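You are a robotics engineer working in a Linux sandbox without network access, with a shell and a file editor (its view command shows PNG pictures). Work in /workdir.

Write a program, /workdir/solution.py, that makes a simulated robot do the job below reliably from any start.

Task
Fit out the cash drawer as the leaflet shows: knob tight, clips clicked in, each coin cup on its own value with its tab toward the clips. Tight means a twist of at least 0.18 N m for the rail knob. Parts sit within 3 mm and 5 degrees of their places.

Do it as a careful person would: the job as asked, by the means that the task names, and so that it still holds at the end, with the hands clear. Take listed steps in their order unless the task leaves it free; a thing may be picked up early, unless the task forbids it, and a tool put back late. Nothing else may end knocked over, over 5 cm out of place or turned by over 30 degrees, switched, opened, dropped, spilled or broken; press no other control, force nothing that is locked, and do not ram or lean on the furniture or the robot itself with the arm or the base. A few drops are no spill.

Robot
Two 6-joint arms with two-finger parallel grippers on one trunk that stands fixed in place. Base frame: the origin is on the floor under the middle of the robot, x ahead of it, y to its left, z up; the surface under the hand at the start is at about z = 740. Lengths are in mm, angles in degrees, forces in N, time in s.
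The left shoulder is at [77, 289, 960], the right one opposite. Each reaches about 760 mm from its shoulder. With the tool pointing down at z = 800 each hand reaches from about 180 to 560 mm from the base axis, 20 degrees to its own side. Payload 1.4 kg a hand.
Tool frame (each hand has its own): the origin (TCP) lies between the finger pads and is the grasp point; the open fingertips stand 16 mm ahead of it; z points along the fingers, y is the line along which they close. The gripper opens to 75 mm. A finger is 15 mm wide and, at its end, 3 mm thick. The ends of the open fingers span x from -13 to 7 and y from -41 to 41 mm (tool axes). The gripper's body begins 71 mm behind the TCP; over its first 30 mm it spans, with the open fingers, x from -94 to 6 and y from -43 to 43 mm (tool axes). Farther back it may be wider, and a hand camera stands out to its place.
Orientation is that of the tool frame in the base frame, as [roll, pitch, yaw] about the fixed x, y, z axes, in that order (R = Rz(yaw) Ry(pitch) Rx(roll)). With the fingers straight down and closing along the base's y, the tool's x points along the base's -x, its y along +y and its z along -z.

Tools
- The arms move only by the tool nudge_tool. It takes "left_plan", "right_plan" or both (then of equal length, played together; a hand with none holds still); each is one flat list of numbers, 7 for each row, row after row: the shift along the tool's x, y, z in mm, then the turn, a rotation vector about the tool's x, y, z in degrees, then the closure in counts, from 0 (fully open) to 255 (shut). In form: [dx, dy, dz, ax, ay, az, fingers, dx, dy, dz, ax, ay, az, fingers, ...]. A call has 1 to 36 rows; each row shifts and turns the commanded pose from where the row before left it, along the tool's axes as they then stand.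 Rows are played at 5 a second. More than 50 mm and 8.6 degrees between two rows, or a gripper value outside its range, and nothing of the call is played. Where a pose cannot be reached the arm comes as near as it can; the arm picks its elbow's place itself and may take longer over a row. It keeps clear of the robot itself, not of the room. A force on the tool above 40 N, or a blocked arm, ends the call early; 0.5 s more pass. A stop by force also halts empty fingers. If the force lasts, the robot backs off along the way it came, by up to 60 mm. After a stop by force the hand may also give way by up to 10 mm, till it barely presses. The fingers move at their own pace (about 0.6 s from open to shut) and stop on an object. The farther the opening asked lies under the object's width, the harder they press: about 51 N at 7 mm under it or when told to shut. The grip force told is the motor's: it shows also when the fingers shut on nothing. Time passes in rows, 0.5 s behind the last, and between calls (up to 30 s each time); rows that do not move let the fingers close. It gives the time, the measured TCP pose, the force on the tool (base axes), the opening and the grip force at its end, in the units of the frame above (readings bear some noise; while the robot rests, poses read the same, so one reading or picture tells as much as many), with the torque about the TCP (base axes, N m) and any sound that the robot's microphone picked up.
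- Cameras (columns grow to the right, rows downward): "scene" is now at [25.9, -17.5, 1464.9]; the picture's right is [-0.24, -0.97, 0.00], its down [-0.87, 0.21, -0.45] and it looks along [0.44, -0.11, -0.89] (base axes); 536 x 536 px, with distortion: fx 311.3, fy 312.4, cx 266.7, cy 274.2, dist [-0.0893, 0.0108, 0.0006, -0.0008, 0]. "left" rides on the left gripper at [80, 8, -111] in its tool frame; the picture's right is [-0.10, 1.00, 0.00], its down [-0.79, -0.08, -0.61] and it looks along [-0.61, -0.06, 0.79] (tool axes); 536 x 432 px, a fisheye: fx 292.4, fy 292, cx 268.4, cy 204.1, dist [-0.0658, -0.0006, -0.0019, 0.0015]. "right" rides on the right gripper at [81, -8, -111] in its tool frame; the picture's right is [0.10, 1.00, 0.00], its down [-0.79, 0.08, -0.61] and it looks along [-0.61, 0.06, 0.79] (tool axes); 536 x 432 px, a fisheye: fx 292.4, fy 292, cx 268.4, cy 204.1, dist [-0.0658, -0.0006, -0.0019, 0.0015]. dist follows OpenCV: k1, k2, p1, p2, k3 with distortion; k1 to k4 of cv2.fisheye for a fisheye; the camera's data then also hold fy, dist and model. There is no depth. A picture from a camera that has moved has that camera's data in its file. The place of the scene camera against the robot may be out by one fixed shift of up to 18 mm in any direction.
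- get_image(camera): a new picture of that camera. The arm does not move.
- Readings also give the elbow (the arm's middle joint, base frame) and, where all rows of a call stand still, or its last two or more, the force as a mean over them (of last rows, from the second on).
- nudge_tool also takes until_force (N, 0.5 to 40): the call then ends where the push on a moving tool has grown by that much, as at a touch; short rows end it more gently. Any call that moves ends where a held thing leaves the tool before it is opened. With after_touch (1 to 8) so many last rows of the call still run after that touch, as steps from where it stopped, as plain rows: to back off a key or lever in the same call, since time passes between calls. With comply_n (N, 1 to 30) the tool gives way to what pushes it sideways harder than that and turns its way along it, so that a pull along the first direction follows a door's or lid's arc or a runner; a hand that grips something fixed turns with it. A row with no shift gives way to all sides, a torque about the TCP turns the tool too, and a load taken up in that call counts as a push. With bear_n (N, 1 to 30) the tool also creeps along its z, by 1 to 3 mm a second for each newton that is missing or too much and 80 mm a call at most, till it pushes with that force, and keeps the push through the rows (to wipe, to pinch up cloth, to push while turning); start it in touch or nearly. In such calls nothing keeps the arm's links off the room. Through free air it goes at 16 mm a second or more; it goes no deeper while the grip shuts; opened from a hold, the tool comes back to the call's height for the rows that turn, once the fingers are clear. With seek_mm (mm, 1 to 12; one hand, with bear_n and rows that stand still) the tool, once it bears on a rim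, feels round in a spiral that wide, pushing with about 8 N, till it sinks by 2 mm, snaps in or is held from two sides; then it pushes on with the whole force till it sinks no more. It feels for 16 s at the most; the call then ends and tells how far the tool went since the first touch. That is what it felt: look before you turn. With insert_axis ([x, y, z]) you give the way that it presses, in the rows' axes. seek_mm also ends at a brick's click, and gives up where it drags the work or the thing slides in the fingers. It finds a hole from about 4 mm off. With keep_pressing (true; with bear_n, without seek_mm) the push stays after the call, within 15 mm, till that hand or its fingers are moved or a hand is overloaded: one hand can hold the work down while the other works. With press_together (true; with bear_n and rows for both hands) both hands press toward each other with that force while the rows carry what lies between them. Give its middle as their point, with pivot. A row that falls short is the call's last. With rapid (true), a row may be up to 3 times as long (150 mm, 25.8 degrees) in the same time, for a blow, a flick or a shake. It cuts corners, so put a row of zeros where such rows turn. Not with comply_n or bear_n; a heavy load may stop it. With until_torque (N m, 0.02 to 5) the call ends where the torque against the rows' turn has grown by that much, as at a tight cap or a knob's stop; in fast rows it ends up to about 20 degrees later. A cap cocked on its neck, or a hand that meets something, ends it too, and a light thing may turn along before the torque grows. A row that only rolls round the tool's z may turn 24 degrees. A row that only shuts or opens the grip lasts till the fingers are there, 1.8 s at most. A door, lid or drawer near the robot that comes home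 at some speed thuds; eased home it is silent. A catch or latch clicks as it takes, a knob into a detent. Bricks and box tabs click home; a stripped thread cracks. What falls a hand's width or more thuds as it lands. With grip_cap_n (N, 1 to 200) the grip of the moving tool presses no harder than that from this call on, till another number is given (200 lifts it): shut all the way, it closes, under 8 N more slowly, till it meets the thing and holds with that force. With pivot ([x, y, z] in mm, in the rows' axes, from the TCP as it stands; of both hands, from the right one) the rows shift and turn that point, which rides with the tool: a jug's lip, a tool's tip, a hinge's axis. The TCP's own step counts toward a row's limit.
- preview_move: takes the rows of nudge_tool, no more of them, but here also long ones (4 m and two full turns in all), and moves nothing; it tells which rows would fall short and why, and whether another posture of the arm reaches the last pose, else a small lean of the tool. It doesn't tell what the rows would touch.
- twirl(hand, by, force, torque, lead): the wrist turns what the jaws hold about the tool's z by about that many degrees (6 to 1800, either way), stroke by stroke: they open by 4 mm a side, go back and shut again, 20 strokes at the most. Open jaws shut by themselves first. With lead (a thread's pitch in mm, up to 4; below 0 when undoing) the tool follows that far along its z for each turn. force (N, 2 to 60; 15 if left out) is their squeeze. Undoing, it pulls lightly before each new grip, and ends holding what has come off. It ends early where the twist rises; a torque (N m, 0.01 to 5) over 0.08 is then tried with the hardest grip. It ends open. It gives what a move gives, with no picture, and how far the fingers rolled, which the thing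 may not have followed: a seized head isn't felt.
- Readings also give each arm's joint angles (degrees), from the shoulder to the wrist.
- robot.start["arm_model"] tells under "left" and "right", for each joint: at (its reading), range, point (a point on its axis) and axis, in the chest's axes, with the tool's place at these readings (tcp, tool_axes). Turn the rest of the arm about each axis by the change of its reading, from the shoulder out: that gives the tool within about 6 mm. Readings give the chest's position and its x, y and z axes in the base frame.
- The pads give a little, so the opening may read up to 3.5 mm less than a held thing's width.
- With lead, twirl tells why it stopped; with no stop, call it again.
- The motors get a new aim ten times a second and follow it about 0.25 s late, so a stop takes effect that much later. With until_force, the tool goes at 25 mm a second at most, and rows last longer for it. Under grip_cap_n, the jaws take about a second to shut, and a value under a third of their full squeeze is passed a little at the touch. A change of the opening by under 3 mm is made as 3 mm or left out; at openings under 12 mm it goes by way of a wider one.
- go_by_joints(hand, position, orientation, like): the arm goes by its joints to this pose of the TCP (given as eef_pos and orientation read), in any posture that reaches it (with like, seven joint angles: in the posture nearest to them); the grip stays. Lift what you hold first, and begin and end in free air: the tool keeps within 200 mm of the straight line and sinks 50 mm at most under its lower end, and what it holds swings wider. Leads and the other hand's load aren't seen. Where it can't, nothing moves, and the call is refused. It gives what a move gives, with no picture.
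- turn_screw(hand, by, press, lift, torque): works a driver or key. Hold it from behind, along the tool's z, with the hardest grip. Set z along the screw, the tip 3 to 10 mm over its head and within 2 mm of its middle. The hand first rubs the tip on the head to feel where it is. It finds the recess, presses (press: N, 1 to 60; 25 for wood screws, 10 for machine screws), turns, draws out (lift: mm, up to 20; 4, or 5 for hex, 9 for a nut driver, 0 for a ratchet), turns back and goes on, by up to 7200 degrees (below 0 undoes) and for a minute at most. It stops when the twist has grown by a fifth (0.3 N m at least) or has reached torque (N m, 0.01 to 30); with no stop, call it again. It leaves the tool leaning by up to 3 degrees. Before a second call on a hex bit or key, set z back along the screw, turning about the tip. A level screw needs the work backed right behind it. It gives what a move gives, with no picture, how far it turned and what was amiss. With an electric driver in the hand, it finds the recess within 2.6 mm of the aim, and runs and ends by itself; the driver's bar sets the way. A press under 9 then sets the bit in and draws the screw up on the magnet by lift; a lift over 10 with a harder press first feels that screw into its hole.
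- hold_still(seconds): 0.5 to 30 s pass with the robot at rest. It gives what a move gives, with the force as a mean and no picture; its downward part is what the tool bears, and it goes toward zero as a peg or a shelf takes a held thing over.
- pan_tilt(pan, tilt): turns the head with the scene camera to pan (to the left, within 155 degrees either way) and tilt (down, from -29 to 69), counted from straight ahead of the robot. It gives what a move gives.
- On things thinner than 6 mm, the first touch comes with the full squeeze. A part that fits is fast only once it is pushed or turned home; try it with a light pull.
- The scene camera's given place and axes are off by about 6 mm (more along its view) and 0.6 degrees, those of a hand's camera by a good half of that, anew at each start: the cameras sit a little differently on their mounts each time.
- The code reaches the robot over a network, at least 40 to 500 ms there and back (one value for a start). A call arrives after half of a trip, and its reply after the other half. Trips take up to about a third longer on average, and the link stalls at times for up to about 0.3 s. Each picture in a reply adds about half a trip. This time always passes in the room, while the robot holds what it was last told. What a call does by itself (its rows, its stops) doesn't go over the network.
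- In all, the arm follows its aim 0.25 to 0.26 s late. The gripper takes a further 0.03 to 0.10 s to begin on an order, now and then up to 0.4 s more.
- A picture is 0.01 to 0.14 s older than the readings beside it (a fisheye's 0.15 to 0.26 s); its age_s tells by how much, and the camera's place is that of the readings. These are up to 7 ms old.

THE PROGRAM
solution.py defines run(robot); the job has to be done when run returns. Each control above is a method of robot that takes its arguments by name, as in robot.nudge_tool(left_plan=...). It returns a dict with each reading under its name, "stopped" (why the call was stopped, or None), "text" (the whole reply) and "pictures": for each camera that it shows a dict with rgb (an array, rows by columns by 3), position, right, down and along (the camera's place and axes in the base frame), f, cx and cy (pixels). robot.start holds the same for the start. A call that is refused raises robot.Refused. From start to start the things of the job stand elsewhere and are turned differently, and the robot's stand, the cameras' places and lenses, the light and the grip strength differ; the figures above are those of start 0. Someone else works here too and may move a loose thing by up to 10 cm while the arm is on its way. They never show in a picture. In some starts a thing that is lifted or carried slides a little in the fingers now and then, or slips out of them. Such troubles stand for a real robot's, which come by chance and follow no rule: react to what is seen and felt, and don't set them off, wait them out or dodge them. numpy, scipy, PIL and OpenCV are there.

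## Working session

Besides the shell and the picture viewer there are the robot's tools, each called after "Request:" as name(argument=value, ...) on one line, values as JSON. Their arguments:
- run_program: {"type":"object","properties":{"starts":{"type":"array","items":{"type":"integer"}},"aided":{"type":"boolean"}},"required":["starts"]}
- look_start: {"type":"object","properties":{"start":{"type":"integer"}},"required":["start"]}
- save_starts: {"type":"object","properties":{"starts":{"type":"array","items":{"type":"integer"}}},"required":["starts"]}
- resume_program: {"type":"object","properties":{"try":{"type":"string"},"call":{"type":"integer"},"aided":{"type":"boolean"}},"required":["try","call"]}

Start 0 reads:
time_s: 0.0
left_eef_pos: [318.8, 104.0, 981.8]
left_orientation: [179.9, 0.4, 179.8]
left_force: [-0.6, -0.2, 0.0]
left_torque: [-0.01, 0.0, 0.03]
left_finger_gap: 75.0
left_grasp_force: 0.0
left_joint angles: [33.0, 19.4, 0.0, 81.4, 79.0, 90.3, 32.9]
left_elbow: [149.8, 241.2, 1209.1]
right_eef_pos: [298.7, -148.9, 981.8]
right_orientation: [179.6, 0.0, -179.7]
right_force: [-1.2, -0.5, 0.2]
right_torque: [0.0, -0.04, 0.01]
right_finger_gap: 75.0
right_grasp_force: 0.1
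right_joint angles: [28.0, 10.4, 0.0, 92.8, 76.6, 89.7, 27.7]
right_elbow: [119.1, -268.0, 1219.8]
chest position: [-0.1, 0.0, 960.1]
chest axes: [[1.0, -0.0002, 0.0], [0.0002, 1.0, 0.0], [0.0, 0.0, 1.0]]
head pan, tilt: [-13.7, 63.0]
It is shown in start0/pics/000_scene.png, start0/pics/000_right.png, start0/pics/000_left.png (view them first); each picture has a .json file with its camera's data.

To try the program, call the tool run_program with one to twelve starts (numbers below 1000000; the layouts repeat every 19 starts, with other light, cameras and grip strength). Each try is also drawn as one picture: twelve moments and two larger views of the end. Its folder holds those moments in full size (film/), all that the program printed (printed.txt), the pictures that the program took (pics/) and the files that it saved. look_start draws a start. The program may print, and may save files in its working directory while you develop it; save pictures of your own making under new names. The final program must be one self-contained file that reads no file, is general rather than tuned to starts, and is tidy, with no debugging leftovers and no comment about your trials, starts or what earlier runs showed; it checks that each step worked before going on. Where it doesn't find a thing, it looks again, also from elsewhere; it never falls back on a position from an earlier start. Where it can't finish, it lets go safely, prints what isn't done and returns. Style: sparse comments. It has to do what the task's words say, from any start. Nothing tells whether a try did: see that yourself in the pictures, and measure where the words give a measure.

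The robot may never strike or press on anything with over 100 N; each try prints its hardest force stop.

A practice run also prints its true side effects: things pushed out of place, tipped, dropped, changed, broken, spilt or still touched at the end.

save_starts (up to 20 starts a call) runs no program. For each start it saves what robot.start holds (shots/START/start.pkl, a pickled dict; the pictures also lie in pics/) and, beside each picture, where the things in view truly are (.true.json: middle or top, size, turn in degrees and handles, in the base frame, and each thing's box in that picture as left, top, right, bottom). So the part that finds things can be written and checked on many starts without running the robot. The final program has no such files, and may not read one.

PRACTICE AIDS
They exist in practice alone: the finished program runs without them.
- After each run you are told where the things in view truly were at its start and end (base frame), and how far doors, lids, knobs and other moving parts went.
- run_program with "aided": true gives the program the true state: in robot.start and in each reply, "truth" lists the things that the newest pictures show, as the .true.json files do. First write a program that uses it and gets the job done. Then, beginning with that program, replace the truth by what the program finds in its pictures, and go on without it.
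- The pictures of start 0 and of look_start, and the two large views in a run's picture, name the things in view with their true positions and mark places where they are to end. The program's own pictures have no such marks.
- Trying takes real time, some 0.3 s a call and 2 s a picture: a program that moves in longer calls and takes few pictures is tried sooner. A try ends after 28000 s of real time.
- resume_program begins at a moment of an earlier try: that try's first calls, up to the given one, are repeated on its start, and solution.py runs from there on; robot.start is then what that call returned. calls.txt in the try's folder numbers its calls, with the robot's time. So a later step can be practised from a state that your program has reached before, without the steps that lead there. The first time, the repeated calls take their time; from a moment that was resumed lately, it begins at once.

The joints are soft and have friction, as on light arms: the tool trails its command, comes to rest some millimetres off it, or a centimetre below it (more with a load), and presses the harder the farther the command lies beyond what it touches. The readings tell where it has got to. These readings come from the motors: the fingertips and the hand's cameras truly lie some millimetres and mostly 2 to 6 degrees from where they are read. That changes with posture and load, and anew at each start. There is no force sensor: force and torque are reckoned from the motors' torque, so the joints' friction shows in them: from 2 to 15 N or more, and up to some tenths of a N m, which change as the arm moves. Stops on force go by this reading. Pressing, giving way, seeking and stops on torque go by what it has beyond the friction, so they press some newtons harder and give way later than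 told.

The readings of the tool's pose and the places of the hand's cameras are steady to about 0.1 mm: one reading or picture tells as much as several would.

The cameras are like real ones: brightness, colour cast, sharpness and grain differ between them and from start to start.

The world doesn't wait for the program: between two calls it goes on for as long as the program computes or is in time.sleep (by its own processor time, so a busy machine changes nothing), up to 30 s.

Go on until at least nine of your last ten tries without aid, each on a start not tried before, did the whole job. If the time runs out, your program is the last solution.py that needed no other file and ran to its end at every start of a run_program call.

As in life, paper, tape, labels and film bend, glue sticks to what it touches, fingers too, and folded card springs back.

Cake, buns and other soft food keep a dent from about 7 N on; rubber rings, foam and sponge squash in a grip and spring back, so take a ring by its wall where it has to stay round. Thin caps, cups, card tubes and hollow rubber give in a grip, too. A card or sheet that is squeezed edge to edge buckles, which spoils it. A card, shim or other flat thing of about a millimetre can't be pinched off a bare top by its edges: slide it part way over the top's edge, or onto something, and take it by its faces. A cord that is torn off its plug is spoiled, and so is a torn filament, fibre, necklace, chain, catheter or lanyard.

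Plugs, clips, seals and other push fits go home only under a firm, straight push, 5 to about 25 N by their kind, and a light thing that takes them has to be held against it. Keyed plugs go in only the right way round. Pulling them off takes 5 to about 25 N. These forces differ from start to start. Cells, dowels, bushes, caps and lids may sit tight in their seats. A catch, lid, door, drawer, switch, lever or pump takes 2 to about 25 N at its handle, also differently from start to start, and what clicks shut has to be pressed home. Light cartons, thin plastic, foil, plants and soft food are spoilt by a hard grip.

```bash
cd /workdir; ls -laR . | head -50; cat start0/pics/*.json; nproc; free -g; python3 --version
```

```text
.:
total 16
drwxr-xr-x  4 agent agent 4096 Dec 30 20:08 .
drwxr-xr-x 22 root  root  4096 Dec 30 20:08 ..
drwxr-xr-x  2 agent agent 4096 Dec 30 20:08 pics
drwxr-xr-x  3 agent agent 4096 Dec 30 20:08 start0

./pics:
total 8
drwxr-xr-x 2 agent agent 4096 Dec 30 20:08 .
drwxr-xr-x 4 agent agent 4096 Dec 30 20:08 ..

./start0:
total 12
drwxr-xr-x 3 agent agent 4096 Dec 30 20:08 .
drwxr-xr-x 4 agent agent 4096 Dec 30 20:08 ..
drwxr-xr-x 2 agent agent 4096 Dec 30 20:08 pics

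./start0/pics:
total 1116
drwxr-xr-x 2 agent agent   4096 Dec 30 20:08 .
drwxr-xr-x 3 agent agent   4096 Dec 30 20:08 ..
-rw-r--r-- 1 agent agent    274 Jan  1  1970 000_left.json
-rw-r--r-- 1 agent agent 340436 Jan  1  1970 000_left.png
-rw-r--r-- 1 agent agent    273 Jan  1  1970 000_right.json
-rw-r--r-- 1 agent agent 363899 Jan  1  1970 000_right.png
-rw-r--r-- 1 agent agent    275 Jan  1  1970 000_scene.json
-rw-r--r-- 1 agent agent 412707 Jan  1  1970 000_scene.png
{"position": [237.4, 111.2, 1092.2], "right": [0.1016, 0.9948, 0.0011], "down": [0.7826, -0.0806, 0.6174], "along": [0.6143, -0.0618, -0.7867], "f": 292.4, "cx": 268.4, "cy": 204.1, "fy": 292.0, "dist": [-0.0658, -0.0006, -0.0019, 0.0015], "model": "fisheye", "age_s": 0.22}{"position": [218.6, -157.6, 1092.2], "right": [-0.101, 0.9949, 0.0061], "down": [0.7861, 0.076, 0.6134], "along": [0.6097, 0.0667, -0.7898], "f": 292.4, "cx": 268.4, "cy": 204.1, "fy": 292.0, "dist": [-0.0658, -0.0006, -0.0019, 0.0015], "model": "fisheye", "age_s": 0.156}{"position": [25.9, -17.5, 1464.9], "right": [-0.2367, -0.9716, 0.0], "down": [-0.8656, 0.2109, -0.4542], "along": [0.4413, -0.1075, -0.8909], "f": 311.3, "cx": 266.7, "cy": 274.2, "fy": 312.4, "dist": [-0.0893, 0.0108, 0.0006, -0.0008, 0], "model": "radial", "age_s": 0.079}2
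               total        used        free      shared  buff/cache   available
Mem:               3           0           3           0           0           3
Swap:              0           0           0
Python 3.13.15
```

View /workdir/start0/pics/000_scene.png

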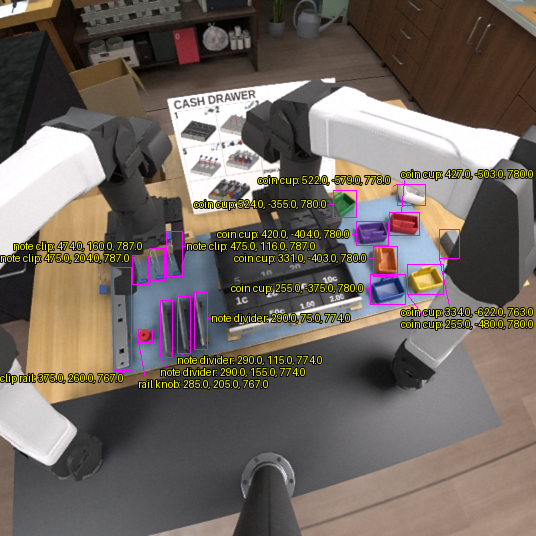

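View /workdir/start0/pics/000_right.png

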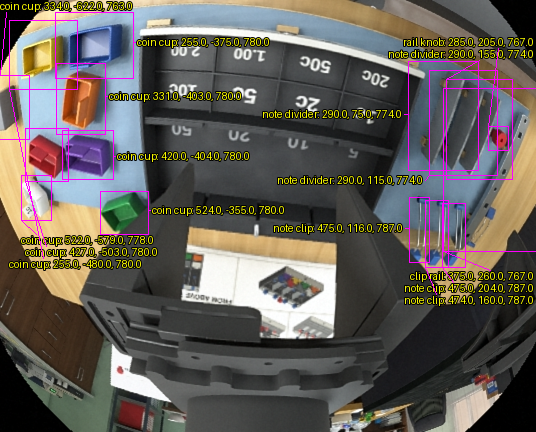

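View /workdir/start0/pics/000_left.png

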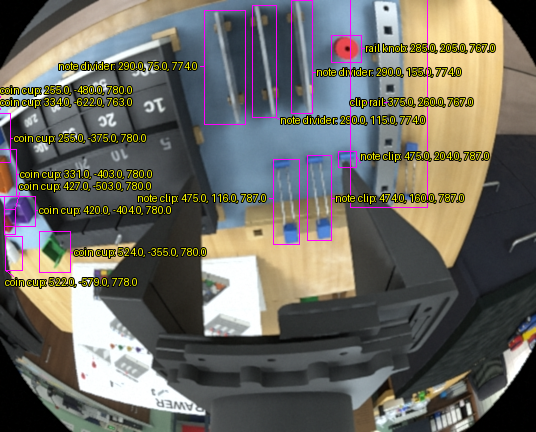

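Request:
save_starts(starts=[0,1,2,3,4,5,6,7,8,9,10,11,12,13,14,15,16,17,18])

```text
shots/0: start.pkl, pics/000_scene.true.json, pics/000_right.true.json, pics/000_left.true.json
shots/1: start.pkl, pics/000_scene.true.json, pics/000_right.true.json, pics/000_left.true.json
shots/2: start.pkl, pics/000_scene.true.json, pics/000_right.true.json, pics/000_left.true.json
shots/3: start.pkl, pics/000_scene.true.json, pics/000_right.true.json, pics/000_left.true.json
shots/4: start.pkl, pics/000_scene.true.json, pics/000_right.true.json, pics/000_left.true.json
shots/5: start.pkl, pics/000_scene.true.json, pics/000_right.true.json, pics/000_left.true.json
shots/6: start.pkl, pics/000_scene.true.json, pics/000_right.true.json, pics/000_left.true.json
shots/7: start.pkl, pics/000_scene.true.json, pics/000_right.true.json, pics/000_left.true.json
shots/8: start.pkl, pics/000_scene.true.json, pics/000_right.true.json, pics/000_left.true.json
shots/9: start.pkl, pics/000_scene.true.json, pics/000_right.true.json, pics/000_left.true.json
shots/10: start.pkl, pics/000_scene.true.json, pics/000_right.true.json, pics/000_left.true.json
shots/11: start.pkl, pics/000_scene.true.json, pics/000_right.true.json, pics/000_left.true.json
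shots/12: start.pkl, pics/000_scene.true.json, pics/000_right.true.json, pics/000_left.true.json
shots/13: start.pkl, pics/000_scene.true.json, pics/000_right.true.json, pics/000_left.true.json
shots/14: start.pkl, pics/000_scene.true.json, pics/000_right.true.json, pics/000_left.true.json
shots/15: start.pkl, pics/000_scene.true.json, pics/000_right.true.json, pics/000_left.true.json
shots/16: start.pkl, pics/000_scene.true.json, pics/000_right.true.json, pics/000_left.true.json
shots/17: start.pkl, pics/000_scene.true.json, pics/000_right.true.json, pics/000_left.true.json
shots/18: start.pkl, pics/000_scene.true.json, pics/000_right.true.json, pics/000_left.true.json
```

Request:
look_start(start=1)

```text
time_s: 0.0
left_eef_pos: [268.8, 55.0, 981.7]
left_orientation: [-180.0, 0.4, 179.7]
left_force: [-0.6, 0.0, -0.1]
left_torque: [-0.01, -0.03, 0.01]
left_finger_gap: 75.1
left_grasp_force: 0.1
left_joint angles: [44.2, 17.4, 0.0, 84.1, 78.3, 90.2, 43.9]
left_elbow: [130.9, 231.1, 1212.0]
right_eef_pos: [291.4, -162.4, 982.0]
right_orientation: [179.6, 0.0, -179.8]
right_force: [-1.1, -0.6, 0.3]
right_torque: [0.03, 0.0, 0.02]
right_finger_gap: 75.1
right_grasp_force: 0.1
right_joint angles: [26.4, 7.6, 0.0, 96.0, 76.2, 89.7, 26.2]
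right_elbow: [109.1, -276.1, 1222.1]
chest position: [0.0, -0.1, 960.1]
chest axes: [[1.0, -0.0002, 0.0], [0.0002, 1.0, 0.0], [0.0, 0.0, 1.0]]
head pan, tilt: [-23.7, 64.6]
pictures: runs/002_start1/pics/000_scene.png, runs/002_start1/pics/000_right.png, runs/002_start1/pics/000_left.png
```

```bash
cd /workdir; ls shots/0 shots/0/pics; python3 -c "
import json
for c in ['scene','left']:
    d=json.load(open(f'shots/0/pics/000_{c}.true.json'))
    if isinstance(d,list):
        for t in d: print(t)
    else:
        for k,v in d.items():
            if isinstance(v,list):
                print(k)
                for t in v: print('  ',t)
            else: print(k,v)
    break
import pickle
s=pickle.load(open('shots/0/start.pkl','rb'))
for k,v in s.items():
    if k!='pictures': print(k,':',v)
print({k:list(v.keys()) for k,v in s['pictures'].items()})
"; pip list 2>/dev/null
```

```text
shots/0:
pics
start.pkl

shots/0/pics:
000_left.json
000_left.png
000_left.true.json
000_right.json
000_right.png
000_right.true.json
000_scene.json
000_scene.png
000_scene.true.json
time_s 0.0
things
   {'name': 'note divider', 'centre': [290.0, 75.0, 774.0], 'size': [4.0, 128.0, 39.0], 'yaw': -90.0, 'tilt': 0, 'foot_top_z': [754.0, 793.0], 'box': [194, 292, 207, 349]}
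   {'name': 'note divider', 'centre': [290.0, 115.0, 774.0], 'size': [4.0, 128.0, 39.0], 'yaw': -90.0, 'tilt': 0, 'foot_top_z': [754.0, 793.0], 'box': [177, 296, 190, 353]}
   {'name': 'note divider', 'centre': [290.0, 155.0, 774.0], 'size': [4.0, 128.0, 39.0], 'yaw': -90.0, 'tilt': 0, 'foot_top_z': [754.0, 793.0], 'box': [160, 300, 172, 357]}
   {'name': 'clip rail', 'centre': [375.0, 260.0, 767.0], 'size': [300.0, 28.0, 10.0], 'yaw': 0.0, 'tilt': 0, 'foot_top_z': [762.0, 772.0], 'box': [113, 267, 131, 370]}
   {'name': 'coin cup', 'centre': [522.0, -579.0, 778.0], 'size': [71.0, 47.0, 52.0], 'yaw': -105.0, 'tilt': 20, 'foot_top_z': [740.0, 817.0], 'box': [397, 184, 425, 205]}
   {'name': 'coin cup', 'centre': [334.0, -622.0, 763.0], 'size': [71.0, 47.0, 52.0], 'yaw': -179.0, 'tilt': 90, 'foot_top_z': [740.0, 787.0], 'box': [439, 229, 459, 258]}
   {'name': 'coin cup', 'centre': [427.0, -503.0, 780.0], 'size': [71.0, 47.0, 52.0], 'yaw': 66.0, 'tilt': 0, 'foot_top_z': [754.0, 806.0], 'box': [389, 212, 419, 235]}
   {'name': 'coin cup', 'centre': [255.0, -375.0, 780.0], 'size': [71.0, 47.0, 52.0], 'yaw': -90.0, 'tilt': 0, 'foot_top_z': [754.0, 806.0], 'box': [370, 274, 405, 304]}
   {'name': 'coin cup', 'centre': [331.0, -403.0, 780.0], 'size': [71.0, 47.0, 52.0], 'yaw': -17.0, 'tilt': 0, 'foot_top_z': [754.0, 806.0], 'box': [373, 246, 397, 276]}
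   {'name': 'coin cup', 'centre': [524.0, -355.0, 780.0], 'size': [71.0, 47.0, 52.0], 'yaw': -64.0, 'tilt': 0, 'foot_top_z': [754.0, 806.0], 'box': [333, 190, 356, 217]}
   {'name': 'coin cup', 'centre': [255.0, -480.0, 780.0], 'size': [71.0, 47.0, 52.0], 'yaw': -90.0, 'tilt': 0, 'foot_top_z': [754.0, 806.0], 'box': [407, 264, 443, 294]}
   {'name': 'coin cup', 'centre': [420.0, -404.0, 780.0], 'size': [71.0, 47.0, 52.0], 'yaw': 83.0, 'tilt': 0, 'foot_top_z': [754.0, 806.0], 'box': [356, 221, 388, 245]}
   {'name': 'rail knob', 'centre': [285.0, 205.0, 767.0], 'size': [26.0, 26.0, 26.0], 'yaw': -90.0, 'tilt': 0, 'foot_top_z': [754.0, 780.0], 'box': [138, 329, 152, 342]}
   {'name': 'note clip', 'centre': [475.0, 204.0, 787.0], 'size': [22.0, 94.0, 64.0], 'yaw': -90.0, 'tilt': 2, 'foot_top_z': [754.0, 821.0], 'box': [132, 255, 148, 284]}
   {'name': 'note clip', 'centre': [474.0, 160.0, 787.0], 'size': [22.0, 94.0, 64.0], 'yaw': -90.0, 'tilt': 2, 'foot_top_z': [754.0, 821.0], 'box': [149, 248, 164, 280]}
   {'name': 'note clip', 'centre': [475.0, 116.0, 787.0], 'size': [22.0, 94.0, 64.0], 'yaw': -90.0, 'tilt': 2, 'foot_top_z': [754.0, 821.0], 'box': [166, 231, 182, 276]}
stopped : None
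text : time_s: 0.0
left_eef_pos: [318.8, 104.0, 981.8]
left_orientation: [179.9, 0.4, 179.8]
left_force: [-0.6, -0.2, 0.0]
left_torque: [-0.01, 0.0, 0.03]
left_finger_gap: 75.0
left_grasp_force: 0.0
left_joint angles: [33.0, 19.4, 0.0, 81.4, 79.0, 90.3, 32.9]
left_elbow: [149.8, 241.2, 1209.1]
right_eef_pos: [298.7, -148.9, 981.8]
right_orientation: [179.6, 0.0, -179.7]
right_force: [-1.2, -0.5, 0.2]
right_torque: [0.0, -0.04, 0.01]
right_finger_gap: 75.0
right_grasp_force: 0.1
right_joint angles: [28.0, 10.4, 0.0, 92.8, 76.6, 89.7, 27.7]
right_elbow: [119.1, -268.0, 1219.8]
chest position: [-0.1, 0.0, 960.1]
chest axes: [[1.0, -0.0002, 0.0], [0.0002, 1.0, 0.0], [0.0, 0.0, 1.0]]
head pan, tilt: [-13.7, 63.0]
time_s : 0.0
left_eef_pos : [318.8, 104.0, 981.8]
left_orientation : [179.9, 0.4, 179.8]
left_force : [-0.6, -0.2, 0.0]
left_torque : [-0.01, 0.0, 0.03]
left_finger_gap : 75.0
left_grasp_force : 0.0
left_joint angles : [33.0, 19.4, 0.0, 81.4, 79.0, 90.3, 32.9]
left_elbow : [149.8, 241.2, 1209.1]
right_eef_pos : [298.7, -148.9, 981.8]
right_orientation : [179.6, 0.0, -179.7]
right_force : [-1.2, -0.5, 0.2]
right_torque : [0.0, -0.04, 0.01]
right_finger_gap : 75.0
right_grasp_force : 0.1
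right_joint angles : [28.0, 10.4, 0.0, 92.8, 76.6, 89.7, 27.7]
right_elbow : [119.1, -268.0, 1219.8]
chest position : [-0.1, 0.0, 960.1]
chest axes : [[1.0, -0.0002, 0.0], [0.0002, 1.0, 0.0], [0.0, 0.0, 1.0]]
head pan, tilt : [-13.7, 63.0]
arm_model : {'left': {'at': [33.05, 19.38, 0.0, 81.38, 78.97, 90.25, 32.86], 'range': [[-148.0, 173.0], [-88.0, 118.0], [0.0, 0.0], [2.0, 175.0], [-88.0, 88.0], [2.0, 178.0], [-118.0, 118.0]], 'point': [[60.0, 300.0, -40.9], [76.8, 289.1, 0.0], [76.8, 289.1, 0.0], [150.2, 241.3, 249.0], [361.3, 103.9, 262.2], [394.7, 82.2, 188.4], [361.9, 103.8, 152.9]], 'axis': [[0.0, 0.0, -1.0], [0.5453, 0.8382, 0.0], [0.0, 0.0, 0.0], [0.5453, 0.8382, 0.0], [0.5453, 0.8382, 0.0], [0.8382, -0.5453, 0.0047], [-0.0063, -0.0012, 1.0]], 'slides': [False, False, False, False, False, False, False], 'tcp': [318.7, 104.1, 21.7], 'tool_axes': [[-1.0, 0.0033, -0.0063], [0.0033, 1.0, 0.0012], [0.0063, 0.0012, -1.0]]}, 'right': {'at': [28.01, 10.35, 0.0, 92.85, 76.57, 89.66, 27.74], 'range': [[-148.0, 173.0], [-88.0, 118.0], [0.0, 0.0], [2.0, 175.0], [-88.0, 88.0], [2.0, 178.0], [-118.0, 118.0]], 'point': [[60.0, -300.0, -40.9], [77.6, -290.6, 0.0], [77.6, -290.6, 0.0], [119.5, -268.3, 259.7], [342.2, -149.8, 262.2], [377.4, -131.2, 188.3], [342.5, -149.5, 152.9]], 'axis': [[0.0, 0.0, 1.0], [-0.4696, 0.8829, 0.0], [0.0, 0.0, 0.0], [-0.4696, 0.8829, 0.0], [-0.4696, 0.8829, 0.0], [-0.8829, -0.4696, -0.0039], [0.0007, 0.0071, -1.0]], 'slides': [False, False, False, False, False, False, False], 'tcp': [298.6, -148.8, 21.8], 'tool_axes': [[-1.0, -0.0047, -0.0007], [-0.0047, 1.0, 0.0071], [0.0007, 0.0071, -1.0]]}}
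{'scene': ['position', 'right', 'down', 'along', 'f', 'cx', 'cy', 'fy', 'dist', 'model', 'age_s', 'rgb'], 'right': ['position', 'right', 'down', 'along', 'f', 'cx', 'cy', 'fy', 'dist', 'model', 'age_s', 'rgb'], 'left': ['position', 'right', 'down', 'along', 'f', 'cx', 'cy', 'fy', 'dist', 'model', 'age_s', 'rgb']}
```

View /workdir/runs/002_start1/pics/000_scene.png

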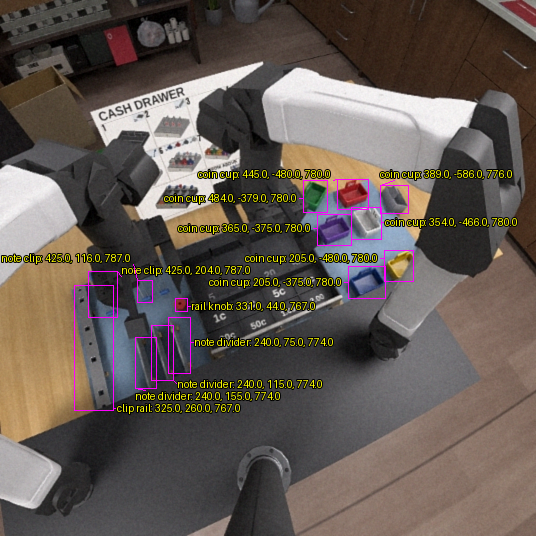

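```bash
cd /workdir; cat > lay.py <<'E'
import json,pickle
for s in range(19):
    seen={}
    for c in ['scene','left','right']:
        d=json.load(open(f'shots/{s}/pics/000_{c}.true.json'))
        for t in d['things']:
            seen[(t['name'],tuple(t['centre']))]=t
    st=pickle.load(open(f'shots/{s}/start.pkl','rb'))
    print('==',s,st['left_eef_pos'],st['right_eef_pos'],st['head pan, tilt'],st['chest position'])
    by={}
    for (n,c),t in sorted(seen.items()):
        by.setdefault(n,[]).append('(%d,%d,%d y%d%s)'%(*c,t['yaw'],' T%d'%t['tilt'] if t['tilt'] else ''))
    for n,v in by.items(): print('  ',n,' '.join(v))
E
python3 lay.py; python3 -c "import cv2,numpy,scipy;print(cv2.__version__,numpy.__version__,scipy.__version__)"; python3 -c "import matplotlib" ; python3 -c "import torch"; python3 -c "import mujoco"; python3 -c "import sklearn"; python3 -c "import numba"; which gcc g++ cc
```

```text
== 0 [318.8, 104.0, 981.8] [298.7, -148.9, 981.8] [-13.7, 63.0] [-0.1, 0.0, 960.1]
   clip rail (375,260,767 y0)
   coin cup (255,-480,780 y-90) (255,-375,780 y-90) (331,-403,780 y-17) (334,-622,763 y-179 T90) (420,-404,780 y83) (427,-503,780 y66) (522,-579,778 y-105 T20) (524,-355,780 y-64)
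   note clip (474,160,787 y-90 T2) (475,116,787 y-90 T2) (475,204,787 y-90 T2)
   note divider (290,75,774 y-90) (290,115,774 y-90) (290,155,774 y-90)
   rail knob (285,205,767 y-90)
== 1 [268.8, 55.0, 981.7] [291.4, -162.4, 982.0] [-23.7, 64.6] [0.0, -0.1, 960.1]
   clip rail (325,260,767 y0)
   coin cup (205,-480,780 y-90) (205,-375,780 y-90) (207,-587,776 y71 T16) (354,-466,780 y178) (365,-375,780 y-90) (389,-586,776 y-13 T22) (445,-480,780 y-90) (484,-379,780 y-53)
   note clip (424,160,787 y-90 T2) (425,116,787 y-90 T2) (425,204,787 y-90 T2)
   note divider (240,75,774 y-90) (240,115,774 y-90) (240,155,774 y-90)
   rail knob (331,44,767 y-157)
== 2 [358.8, 229.3, 981.9] [282.3, -434.7, 980.3] [0.2, 64.2] [0.0, 0.1, 960.1]
   clip rail (475,410,767 y0)
   coin cup (355,-330,780 y-90) (355,-225,780 y-90) (424,-211,780 y88) (442,-356,780 y-173) (509,-200,780 y27) (515,-330,780 y-90) (546,-433,777 y-31 T19) (622,-218,780 y88)
   note clip (574,310,787 y-90 T2) (575,266,787 y-90 T2) (575,354,787 y-90 T2)
   note divider (390,225,774 y-90) (390,265,774 y-90) (390,305,774 y-90)
   rail knob (418,192,767 y174)
== 3 [298.3, 150.7, 981.8] [275.2, -438.8, 981.2] [-8.9, 60.6] [0.1, 0.0, 959.9]
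   clip rail (425,360,767 y0)
   coin cup (299,-487,775 y-178 T27) (305,-380,780 y-90) (305,-275,780 y-90) (385,-275,780 y-90) (465,-275,780 y-90) (471,-424,780 y101) (547,-303,780 y-27) (567,-385,780 y-11)
   note clip (524,260,787 y-90 T2) (525,216,787 y-90 T2) (525,304,787 y-90 T2)
   note divider (340,175,774 y-90) (340,215,774 y-90) (340,255,774 y-90)
   rail knob (388,316,767 y-5)
== 4 [302.6, 140.3, 982.0] [263.4, -454.6, 980.7] [-7.9, 68.8] [0.2, 0.0, 960.1]
   clip rail (425,360,767 y0)
   coin cup (305,-380,780 y-90) (305,-275,780 y-90) (377,-253,780 y-104) (389,-486,776 y-116 T16) (436,-359,780 y14) (465,-275,780 y-90) (566,-308,780 y-179) (586,-387,780 y118)
   note clip (524,260,787 y-90 T2) (525,304,787 y-90 T2) (604,4,759 y26 T90)
   note divider (340,175,774 y-90) (340,215,774 y-90) (340,255,774 y-90)
   rail knob (335,305,767 y-90)
== 5 [320.5, 230.1, 1018.7] [282.0, -435.6, 981.9] [-3.4, 54.0] [-0.0, -0.0, 960.1]
   clip rail (475,410,767 y0)
   coin cup (361,-410,780 y79) (422,-232,780 y75) (435,-330,780 y-90) (461,-435,777 y-115 T16) (515,-330,780 y-90) (558,-219,780 y-92) (563,-420,780 y-84) (658,-368,776 y4 T17)
   note clip (574,310,787 y-90 T2) (575,266,787 y-90 T2) (653,110,758 y6 T74)
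   note divider (390,225,774 y-90) (390,265,774 y-90) (390,305,774 y-90)
   rail knob (407,350,767 y-29)
== 6 [281.2, 179.1, 1024.5] [251.3, -105.0, 1021.0] [-10.7, 61.8] [0.1, -0.1, 960.0]
   clip rail (325,360,767 y0)
   coin cup (205,-275,780 y-90) (216,-438,780 y-62) (282,-314,780 y-130) (299,-523,763 y174 T90) (365,-275,780 y-90) (395,-387,780 y-157) (432,-484,777 y-113 T17) (479,-277,780 y-172)
   note clip (424,260,787 y-90 T2) (425,216,787 y-90 T2) (425,304,787 y-90 T2)
   note divider (240,175,774 y-90) (240,215,774 y-90) (240,255,774 y-90)
   rail knob (235,305,767 y-90)
== 7 [303.9, 141.5, 981.5] [306.9, -128.6, 1005.4] [-8.3, 57.7] [0.2, -0.1, 959.9]
   clip rail (475,360,767 y0)
   coin cup (355,-275,780 y-90) (394,-382,780 y-161) (436,-486,776 y50 T16) (440,-303,780 y-4) (515,-380,780 y-90) (515,-275,780 y-90) (591,-307,780 y-73) (613,-404,780 y-3)
   note clip (574,260,787 y-90 T2) (575,216,787 y-90 T2) (575,304,787 y-90 T2)
   note divider (390,175,774 y-90) (390,215,774 y-90) (390,255,774 y-90)
   rail knob (385,305,767 y-90)
== 8 [263.8, 453.4, 978.9] [304.6, -137.2, 1002.7] [-16.2, 65.2] [-0.0, 0.1, 959.8]
   clip rail (425,310,767 y0)
   coin cup (300,-483,780 y126) (306,-304,780 y-52) (385,-430,780 y-90) (385,-325,780 y-90) (435,-532,777 y22 T21) (475,-327,780 y-135) (545,-430,780 y-90) (604,-506,777 y-7 T18)
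   note clip (459,115,764 y-50 T91) (524,210,787 y-90 T2) (525,254,787 y-90 T2)
   note divider (340,125,774 y-90) (340,165,774 y-90) (340,205,774 y-90)
   rail knob (434,218,767 y82)
== 9 [268.0, 58.5, 980.7] [346.6, -252.5, 982.1] [-15.0, 61.2] [-0.1, 0.1, 959.9]
   clip rail (425,260,767 y0)
   coin cup (305,-480,780 y-90) (305,-375,780 y-90) (342,-581,778 y85 T21) (371,-455,780 y-92) (420,-350,780 y118) (455,-587,776 y-52 T15) (567,-514,780 y-143) (580,-363,780 y-53)
   note clip (524,160,787 y-90 T2) (525,116,787 y-90 T2) (525,204,787 y-90 T2)
   note divider (340,75,774 y-90) (340,115,774 y-90) (340,155,774 y-90)
   rail knob (295,216,767 y-22)
== 10 [294.5, 263.8, 981.5] [303.4, -387.5, 980.4] [4.6, 58.5] [-0.1, -0.2, 960.0]
   clip rail (425,460,767 y0)
   coin cup (298,-266,780 y119) (305,-175,780 y-90) (402,-189,780 y89) (461,-381,778 y-95 T21) (465,-175,780 y-90) (473,-274,780 y111) (558,-324,780 y1) (580,-155,780 y-52)
   note clip (479,294,764 y135 T91) (525,404,787 y-90 T2) (564,239,760 y-74 T71)
   note divider (340,275,774 y-90) (340,315,774 y-90) (340,355,774 y-90)
   rail knob (335,405,767 y-90)
== 11 [227.8, 497.5, 981.6] [264.7, -71.6, 981.6] [-2.0, 60.5] [-0.1, 0.2, 959.8]
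   clip rail (425,410,767 y0)
   coin cup (305,-225,780 y-90) (309,-371,780 y108) (385,-330,780 y-90) (415,-222,780 y66) (461,-435,777 y-82 T18) (465,-330,780 y-90) (550,-398,780 y-134) (558,-217,780 y158)
   note clip (524,310,787 y-90 T2) (525,266,787 y-90 T2) (525,354,787 y-90 T2)
   note divider (340,225,774 y-90) (340,265,774 y-90) (340,305,774 y-90)
   rail knob (445,338,767 y87)
== 12 [320.6, 286.9, 981.9] [296.7, -399.2, 976.0] [0.0, 55.5] [0.1, -0.1, 960.0]
   clip rail (375,460,767 y0)
   coin cup (255,-270,780 y24) (260,-385,777 y30 T18) (289,-164,780 y-44) (399,-324,780 y51) (415,-175,780 y-90) (503,-142,780 y24) (514,-274,780 y58) (526,-371,780 y-32)
   note clip (474,360,787 y-90 T2) (475,316,787 y-90 T2) (475,404,787 y-90 T2)
   note divider (290,275,774 y-90) (290,315,774 y-90) (290,355,774 y-90)
   rail knob (593,205,753 y-42 T180)
== 13 [266.9, 451.9, 1016.4] [253.0, -470.2, 980.1] [-11.6, 65.1] [-0.1, 0.1, 959.9]
   clip rail (375,310,767 y0)
   coin cup (257,-325,780 y128) (298,-520,780 y34) (335,-325,780 y-90) (352,-430,780 y-150) (424,-536,776 y129 T16) (449,-389,780 y-104) (526,-510,780 y173) (536,-343,780 y169)
   note clip (474,210,787 y-90 T2) (475,166,787 y-90 T2) (475,254,787 y-90 T2)
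   note divider (290,125,774 y-90) (290,165,774 y-90) (290,205,774 y-90)
   rail knob (384,237,767 y-161)
== 14 [226.3, 499.0, 981.6] [286.4, -419.7, 980.7] [-5.2, 61.4] [-0.1, -0.2, 959.9]
   clip rail (425,410,767 y0)
   coin cup (307,-241,780 y66) (309,-436,776 y-10 T23) (376,-341,780 y155) (435,-226,780 y44) (465,-330,780 y-90) (506,-417,780 y-77) (545,-225,780 y-90) (558,-321,780 y-146)
   note clip (524,310,787 y-90 T2) (525,354,787 y-90 T2) (600,222,759 y3 T78)
   note divider (340,225,774 y-90) (340,265,774 y-90) (340,305,774 y-90)
   rail knob (448,325,767 y-2)
== 15 [319.4, 233.6, 981.6] [282.8, -431.2, 1013.1] [-2.8, 52.2] [-0.1, 0.1, 960.0]
   clip rail (425,410,767 y0)
   coin cup (289,-322,780 y82) (305,-225,780 y-90) (344,-418,780 y-81) (399,-199,780 y90) (430,-433,777 y-80 T19) (541,-299,780 y67) (545,-201,780 y-24) (551,-406,780 y127)
   note clip (521,315,764 y94 T91) (525,266,787 y-90 T2) (525,354,787 y-90 T2)
   note divider (340,225,774 y-90) (340,265,774 y-90) (340,305,774 y-90)
   rail knob (395,362,767 y-14)
== 16 [331.9, 216.4, 1002.0] [262.4, -80.4, 981.7] [-8.6, 64.2] [-0.0, -0.0, 959.9]
   clip rail (325,360,767 y0)
   coin cup (205,-275,780 y-90) (235,-368,780 y63) (279,-489,774 y-4 T23) (300,-243,780 y156) (365,-380,780 y-90) (408,-258,780 y-7) (476,-401,780 y-36) (507,-251,776 y49 T16)
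   note clip (424,260,787 y-90 T2) (425,216,787 y-90 T2) (425,304,787 y-90 T2)
   note divider (240,175,774 y-90) (240,215,774 y-90) (240,255,774 y-90)
   rail knob (334,254,767 y-46)
== 17 [362.0, 212.5, 981.9] [279.8, -433.1, 1006.2] [-12.2, 61.9] [0.0, 0.1, 960.2]
   clip rail (325,360,767 y0)
   coin cup (205,-380,780 y-90) (273,-485,777 y-144 T17) (285,-380,780 y-90) (285,-275,780 y-90) (365,-380,780 y-90) (365,-275,780 y-90) (472,-401,780 y54) (477,-274,780 y-148)
   note clip (424,260,787 y-90 T2) (425,216,787 y-90 T2) (425,304,787 y-90 T2)
   note divider (240,175,774 y-90) (240,215,774 y-90) (240,255,774 y-90)
   rail knob (294,309,767 y135)
== 18 [324.5, 223.8, 981.7] [278.5, -434.0, 979.9] [-9.9, 60.5] [-0.1, 0.1, 960.0]
   clip rail (375,360,767 y0)
   coin cup (255,-380,780 y-90) (255,-275,780 y-90) (332,-483,777 y-123 T17) (332,-285,780 y6) (427,-370,780 y136) (456,-247,780 y177) (508,-483,777 y-50 T17) (536,-285,780 y-104)
   note clip (474,260,787 y-90 T2) (475,216,787 y-90 T2) (475,304,787 y-90 T2)
   note divider (290,175,774 y-90) (290,215,774 y-90) (290,255,774 y-90)
   rail knob (311,310,767 y169)
4.12.0 2.3.5 1.16.1Traceback (most recent call last):
  File "<string>", line 1, in <module>
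    import matplotlib
ModuleNotFoundError: No module named 'matplotlib'
Traceback (most recent call last):
  File "<string>", line 1, in <module>
    import torch
ModuleNotFoundError: No module named 'torch'
Traceback (most recent call last):
  File "<string>", line 1, in <module>
    import sklearn
ModuleNotFoundError: No module named 'sklearn'
Traceback (most recent call last):
  File "<string>", line 1, in <module>
    import numba
ModuleNotFoundError: No module named 'numba'
which: no gcc in (/usr/local/sbin:/usr/local/bin:/usr/sbin:/usr/bin:/sbin:/bin)
which: no g++ in (/usr/local/sbin:/usr/local/bin:/usr/sbin:/usr/bin:/sbin:/bin)
which: no cc in (/usr/local/sbin:/usr/local/bin:/usr/sbin:/usr/bin:/sbin:/bin)
```

```bash
cd /workdir; python3 -c "import mujoco; print(mujoco.__version__)"; python3 -m pip list 2>/dev/null | head -40; mkdir -p v; cat > up.py <<'E'
import sys,cv2
# up.py in out scale [x0 y0 x1 y1]
im=cv2.imread(sys.argv[1]); s=float(sys.argv[3])
if len(sys.argv)>4:
    x0,y0,x1,y1=map(int,sys.argv[4:8]); im=im[y0:y1,x0:x1]
cv2.imwrite(sys.argv[2],cv2.resize(im,None,fx=s,fy=s,interpolation=cv2.INTER_CUBIC))
E
python3 up.py shots/8/pics/000_scene.png v/a.png 3 60 40 500 420;  python3 up.py shots/12/pics/000_scene.png v/b.png 3 40 60 500 440
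```

```text
3.10.0
```

View /workdir/v/a.png

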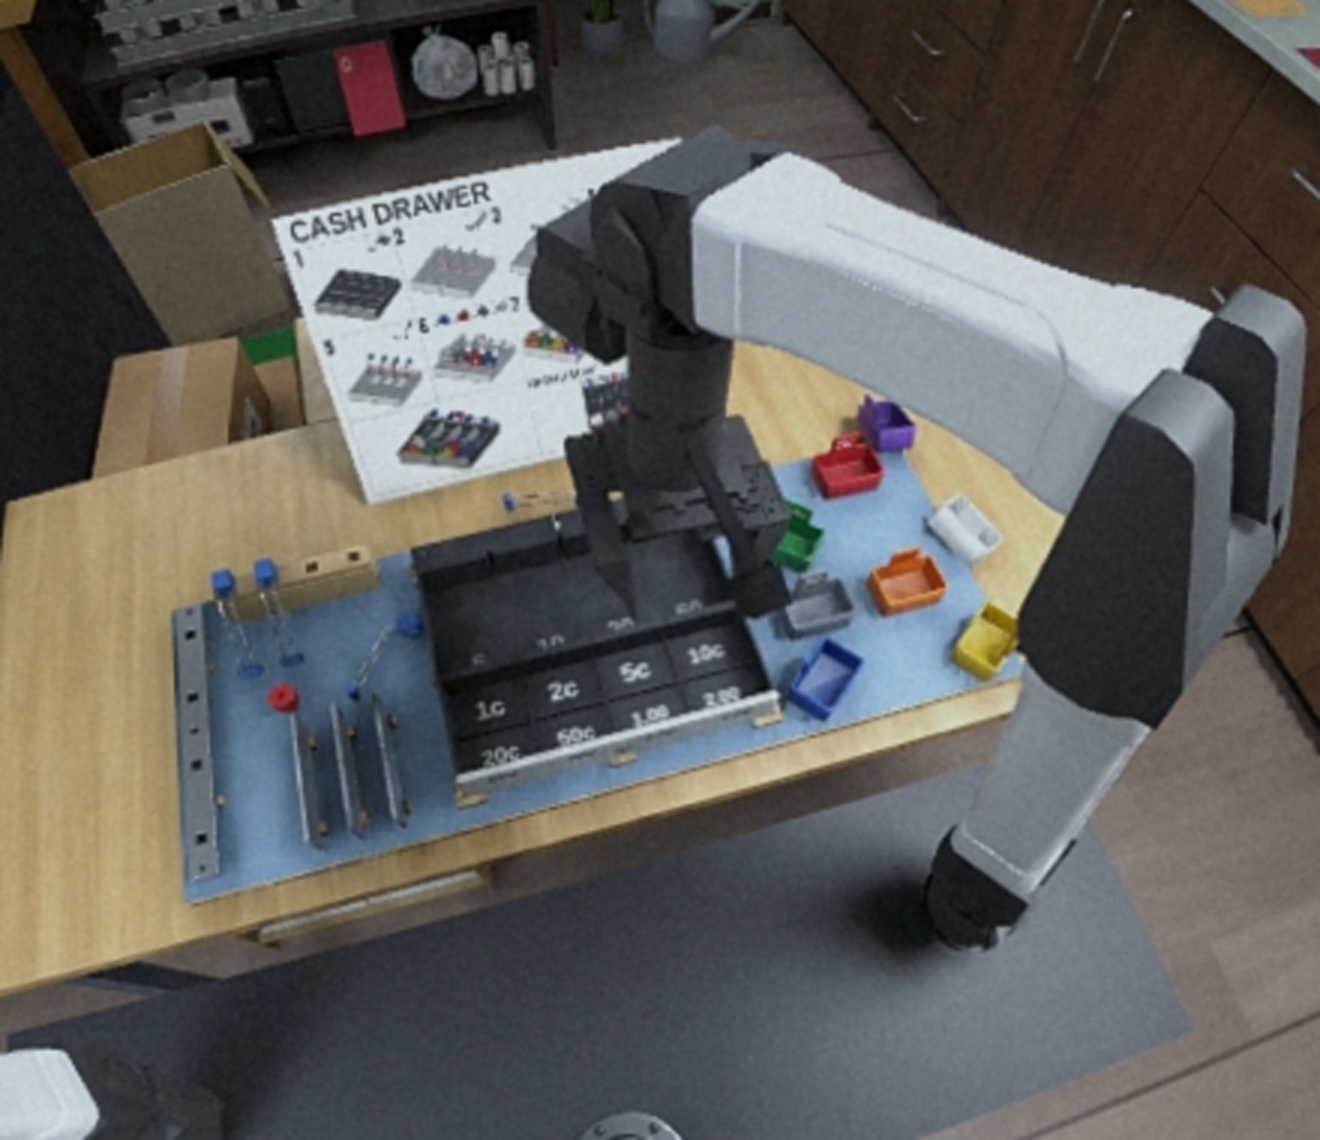

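View /workdir/v/b.png

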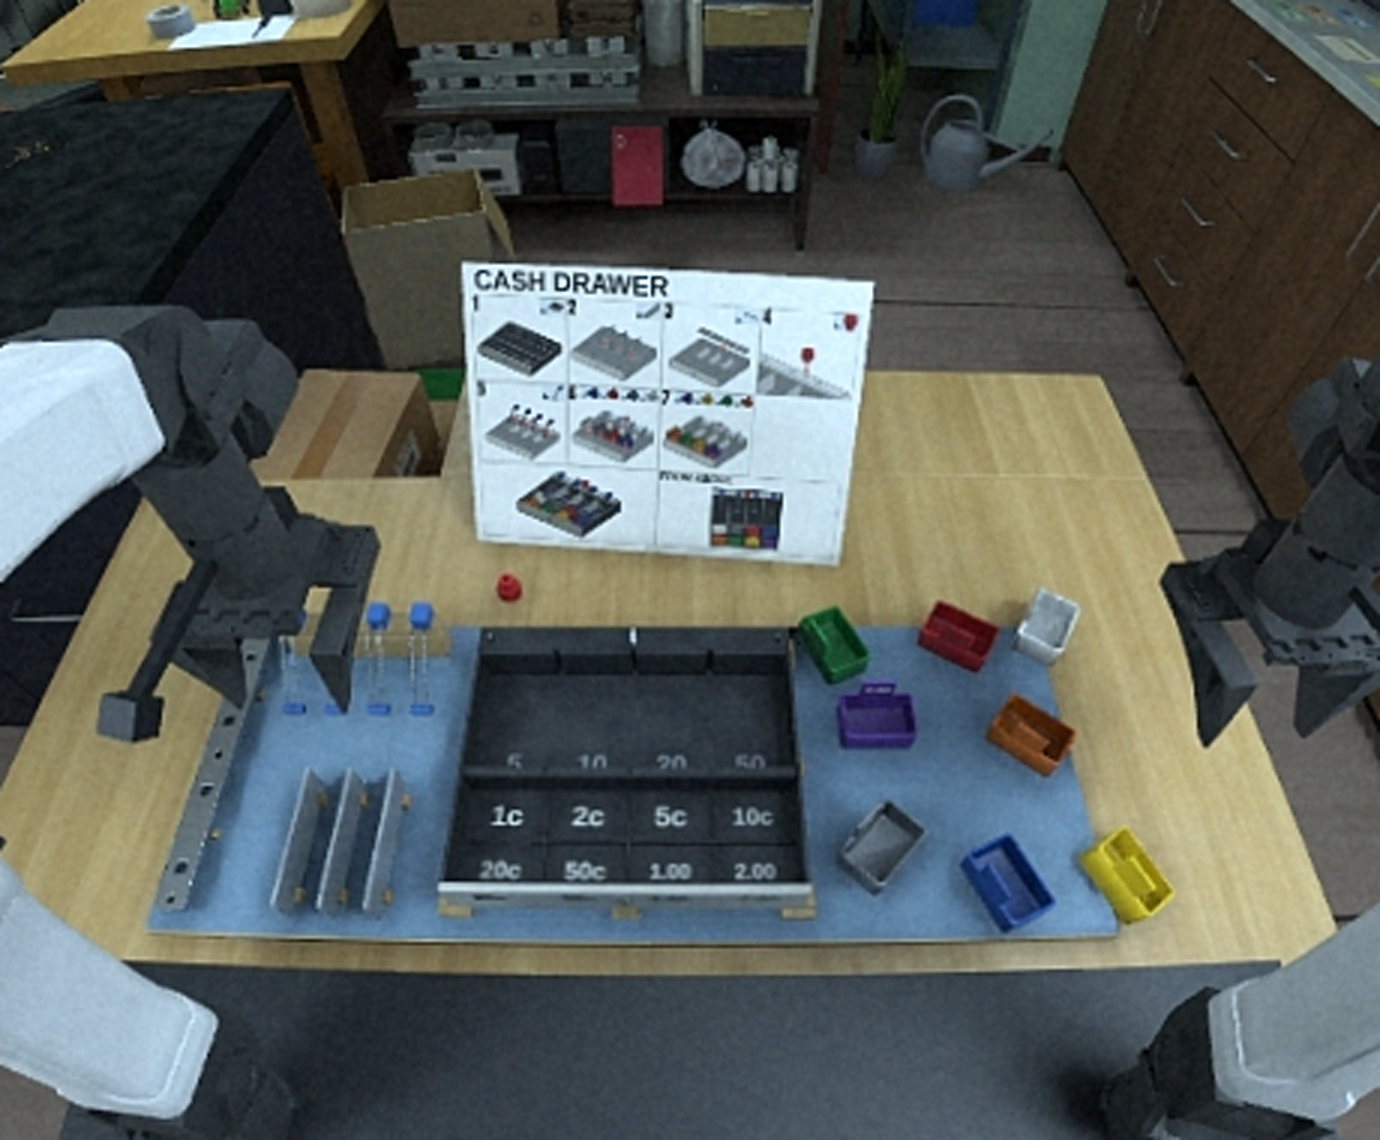

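```bash
cd /workdir; mkdir -p dev; cat > dev/base0.py <<'E'
import numpy as np, cv2, time, pickle
from scipy.spatial.transform import Rotation as Rot

def rpy(o): return Rot.from_euler('xyz', o, degrees=True).as_matrix()
def rv(v): return Rot.from_rotvec(v, degrees=True).as_matrix()
def tov(R): return Rot.from_matrix(R).as_rotvec(degrees=True)
DOWN=np.diag([-1.,1,-1])
def down(yaw=0,pitch=0): return rv([0,0,yaw])@rv([0,-pitch,0])@DOWN

class Arm:
    def __init__(s,robot,side):
        s.r=robot; s.side=side; s.g=0; s.read(robot.start); s.cp=s.p.copy(); s.cR=s.R.copy()
    def read(s,d):
        s.d=d; s.p=np.array(d[s.side+'_eef_pos']); s.R=rpy(d[s.side+'_orientation'])
    def rows(s,p,R,step=40,ang=8):
        p=np.array(p,float)
        w=tov(s.cR.T@R); n=int(max(1,np.ceil(np.linalg.norm(p-s.cp)/step),np.ceil(np.linalg.norm(w)/ang)))
        out=[]; Rk=s.cR
        for i in range(n):
            out+=list(Rk.T@(p-s.cp)/n)+list(w/n)+[s.g]; Rk=Rk@rv(w/n)
        return [float(x) for x in out]
    def go(s,p,R,**kw):
        d=s.r.nudge_tool(**{s.side+'_plan':s.rows(p,R)},**kw)
        s.cp=np.array(p,float); s.cR=R; s.read(d)
        print(s.side,'cmd',s.cp.round(1),'err',(s.p-s.cp).round(1),tov(s.R@R.T).round(1),'F',d[s.side+'_force'],d['stopped'],'t',d['time_s'], list(d.get('pictures',{})))
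        return d
E
cat > dev/e1.py <<'E'
def run(robot):
    L=Arm(robot,'left'); Rr=Arm(robot,'right')
    print([m for m in dir(robot) if not m.startswith('_')])
    t=time.time()
    d=L.go([330,400,980],down()); print(d['text']); print(time.time()-t)
    d=robot.pan_tilt(pan=3,tilt=40); print(d['text'])
    t=time.time();d=robot.get_image(camera='scene'); print(d['text'], d.keys()); print(time.time()-t)
    d=robot.pan_tilt(pan=3,tilt=62);robot.get_image(camera='scene')
    for p,R in [([540,170,930],down(-15,40)),([560,150,900],down(-15,40)),([560,80,900],down(-25,40)),([560,80,850],down(-25,40))]:
        L.go(p,R); robot.get_image(camera='left')
    for p,R in [([480,80,900],down(-20,-10)),([480,80,850],down(-20,-0)),([400,80,870],down(-20,-20)),([330,80,870],down(0,-20)),([300,315,870],down(0,-10)),([290,315,830],down(0,0)),([470,380,880],down(0,-10)),([450,380,860],down(0,20)),([380,460,850],down(0,-20)),([380,420,850],down(60,0))]:
        L.go(p,R); robot.get_image(camera='left')
    for p,R in [([400,-175,880],down(0,0)),([380,-175,840],down(0,20)),([330,-175,830],down(0,30)),([430,-175,860],down(0,-25))]:
        Rr.go(p,R); robot.get_image(camera='right')
E
cat dev/base0.py dev/e1.py > solution.py
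```

```text
(no output)
```

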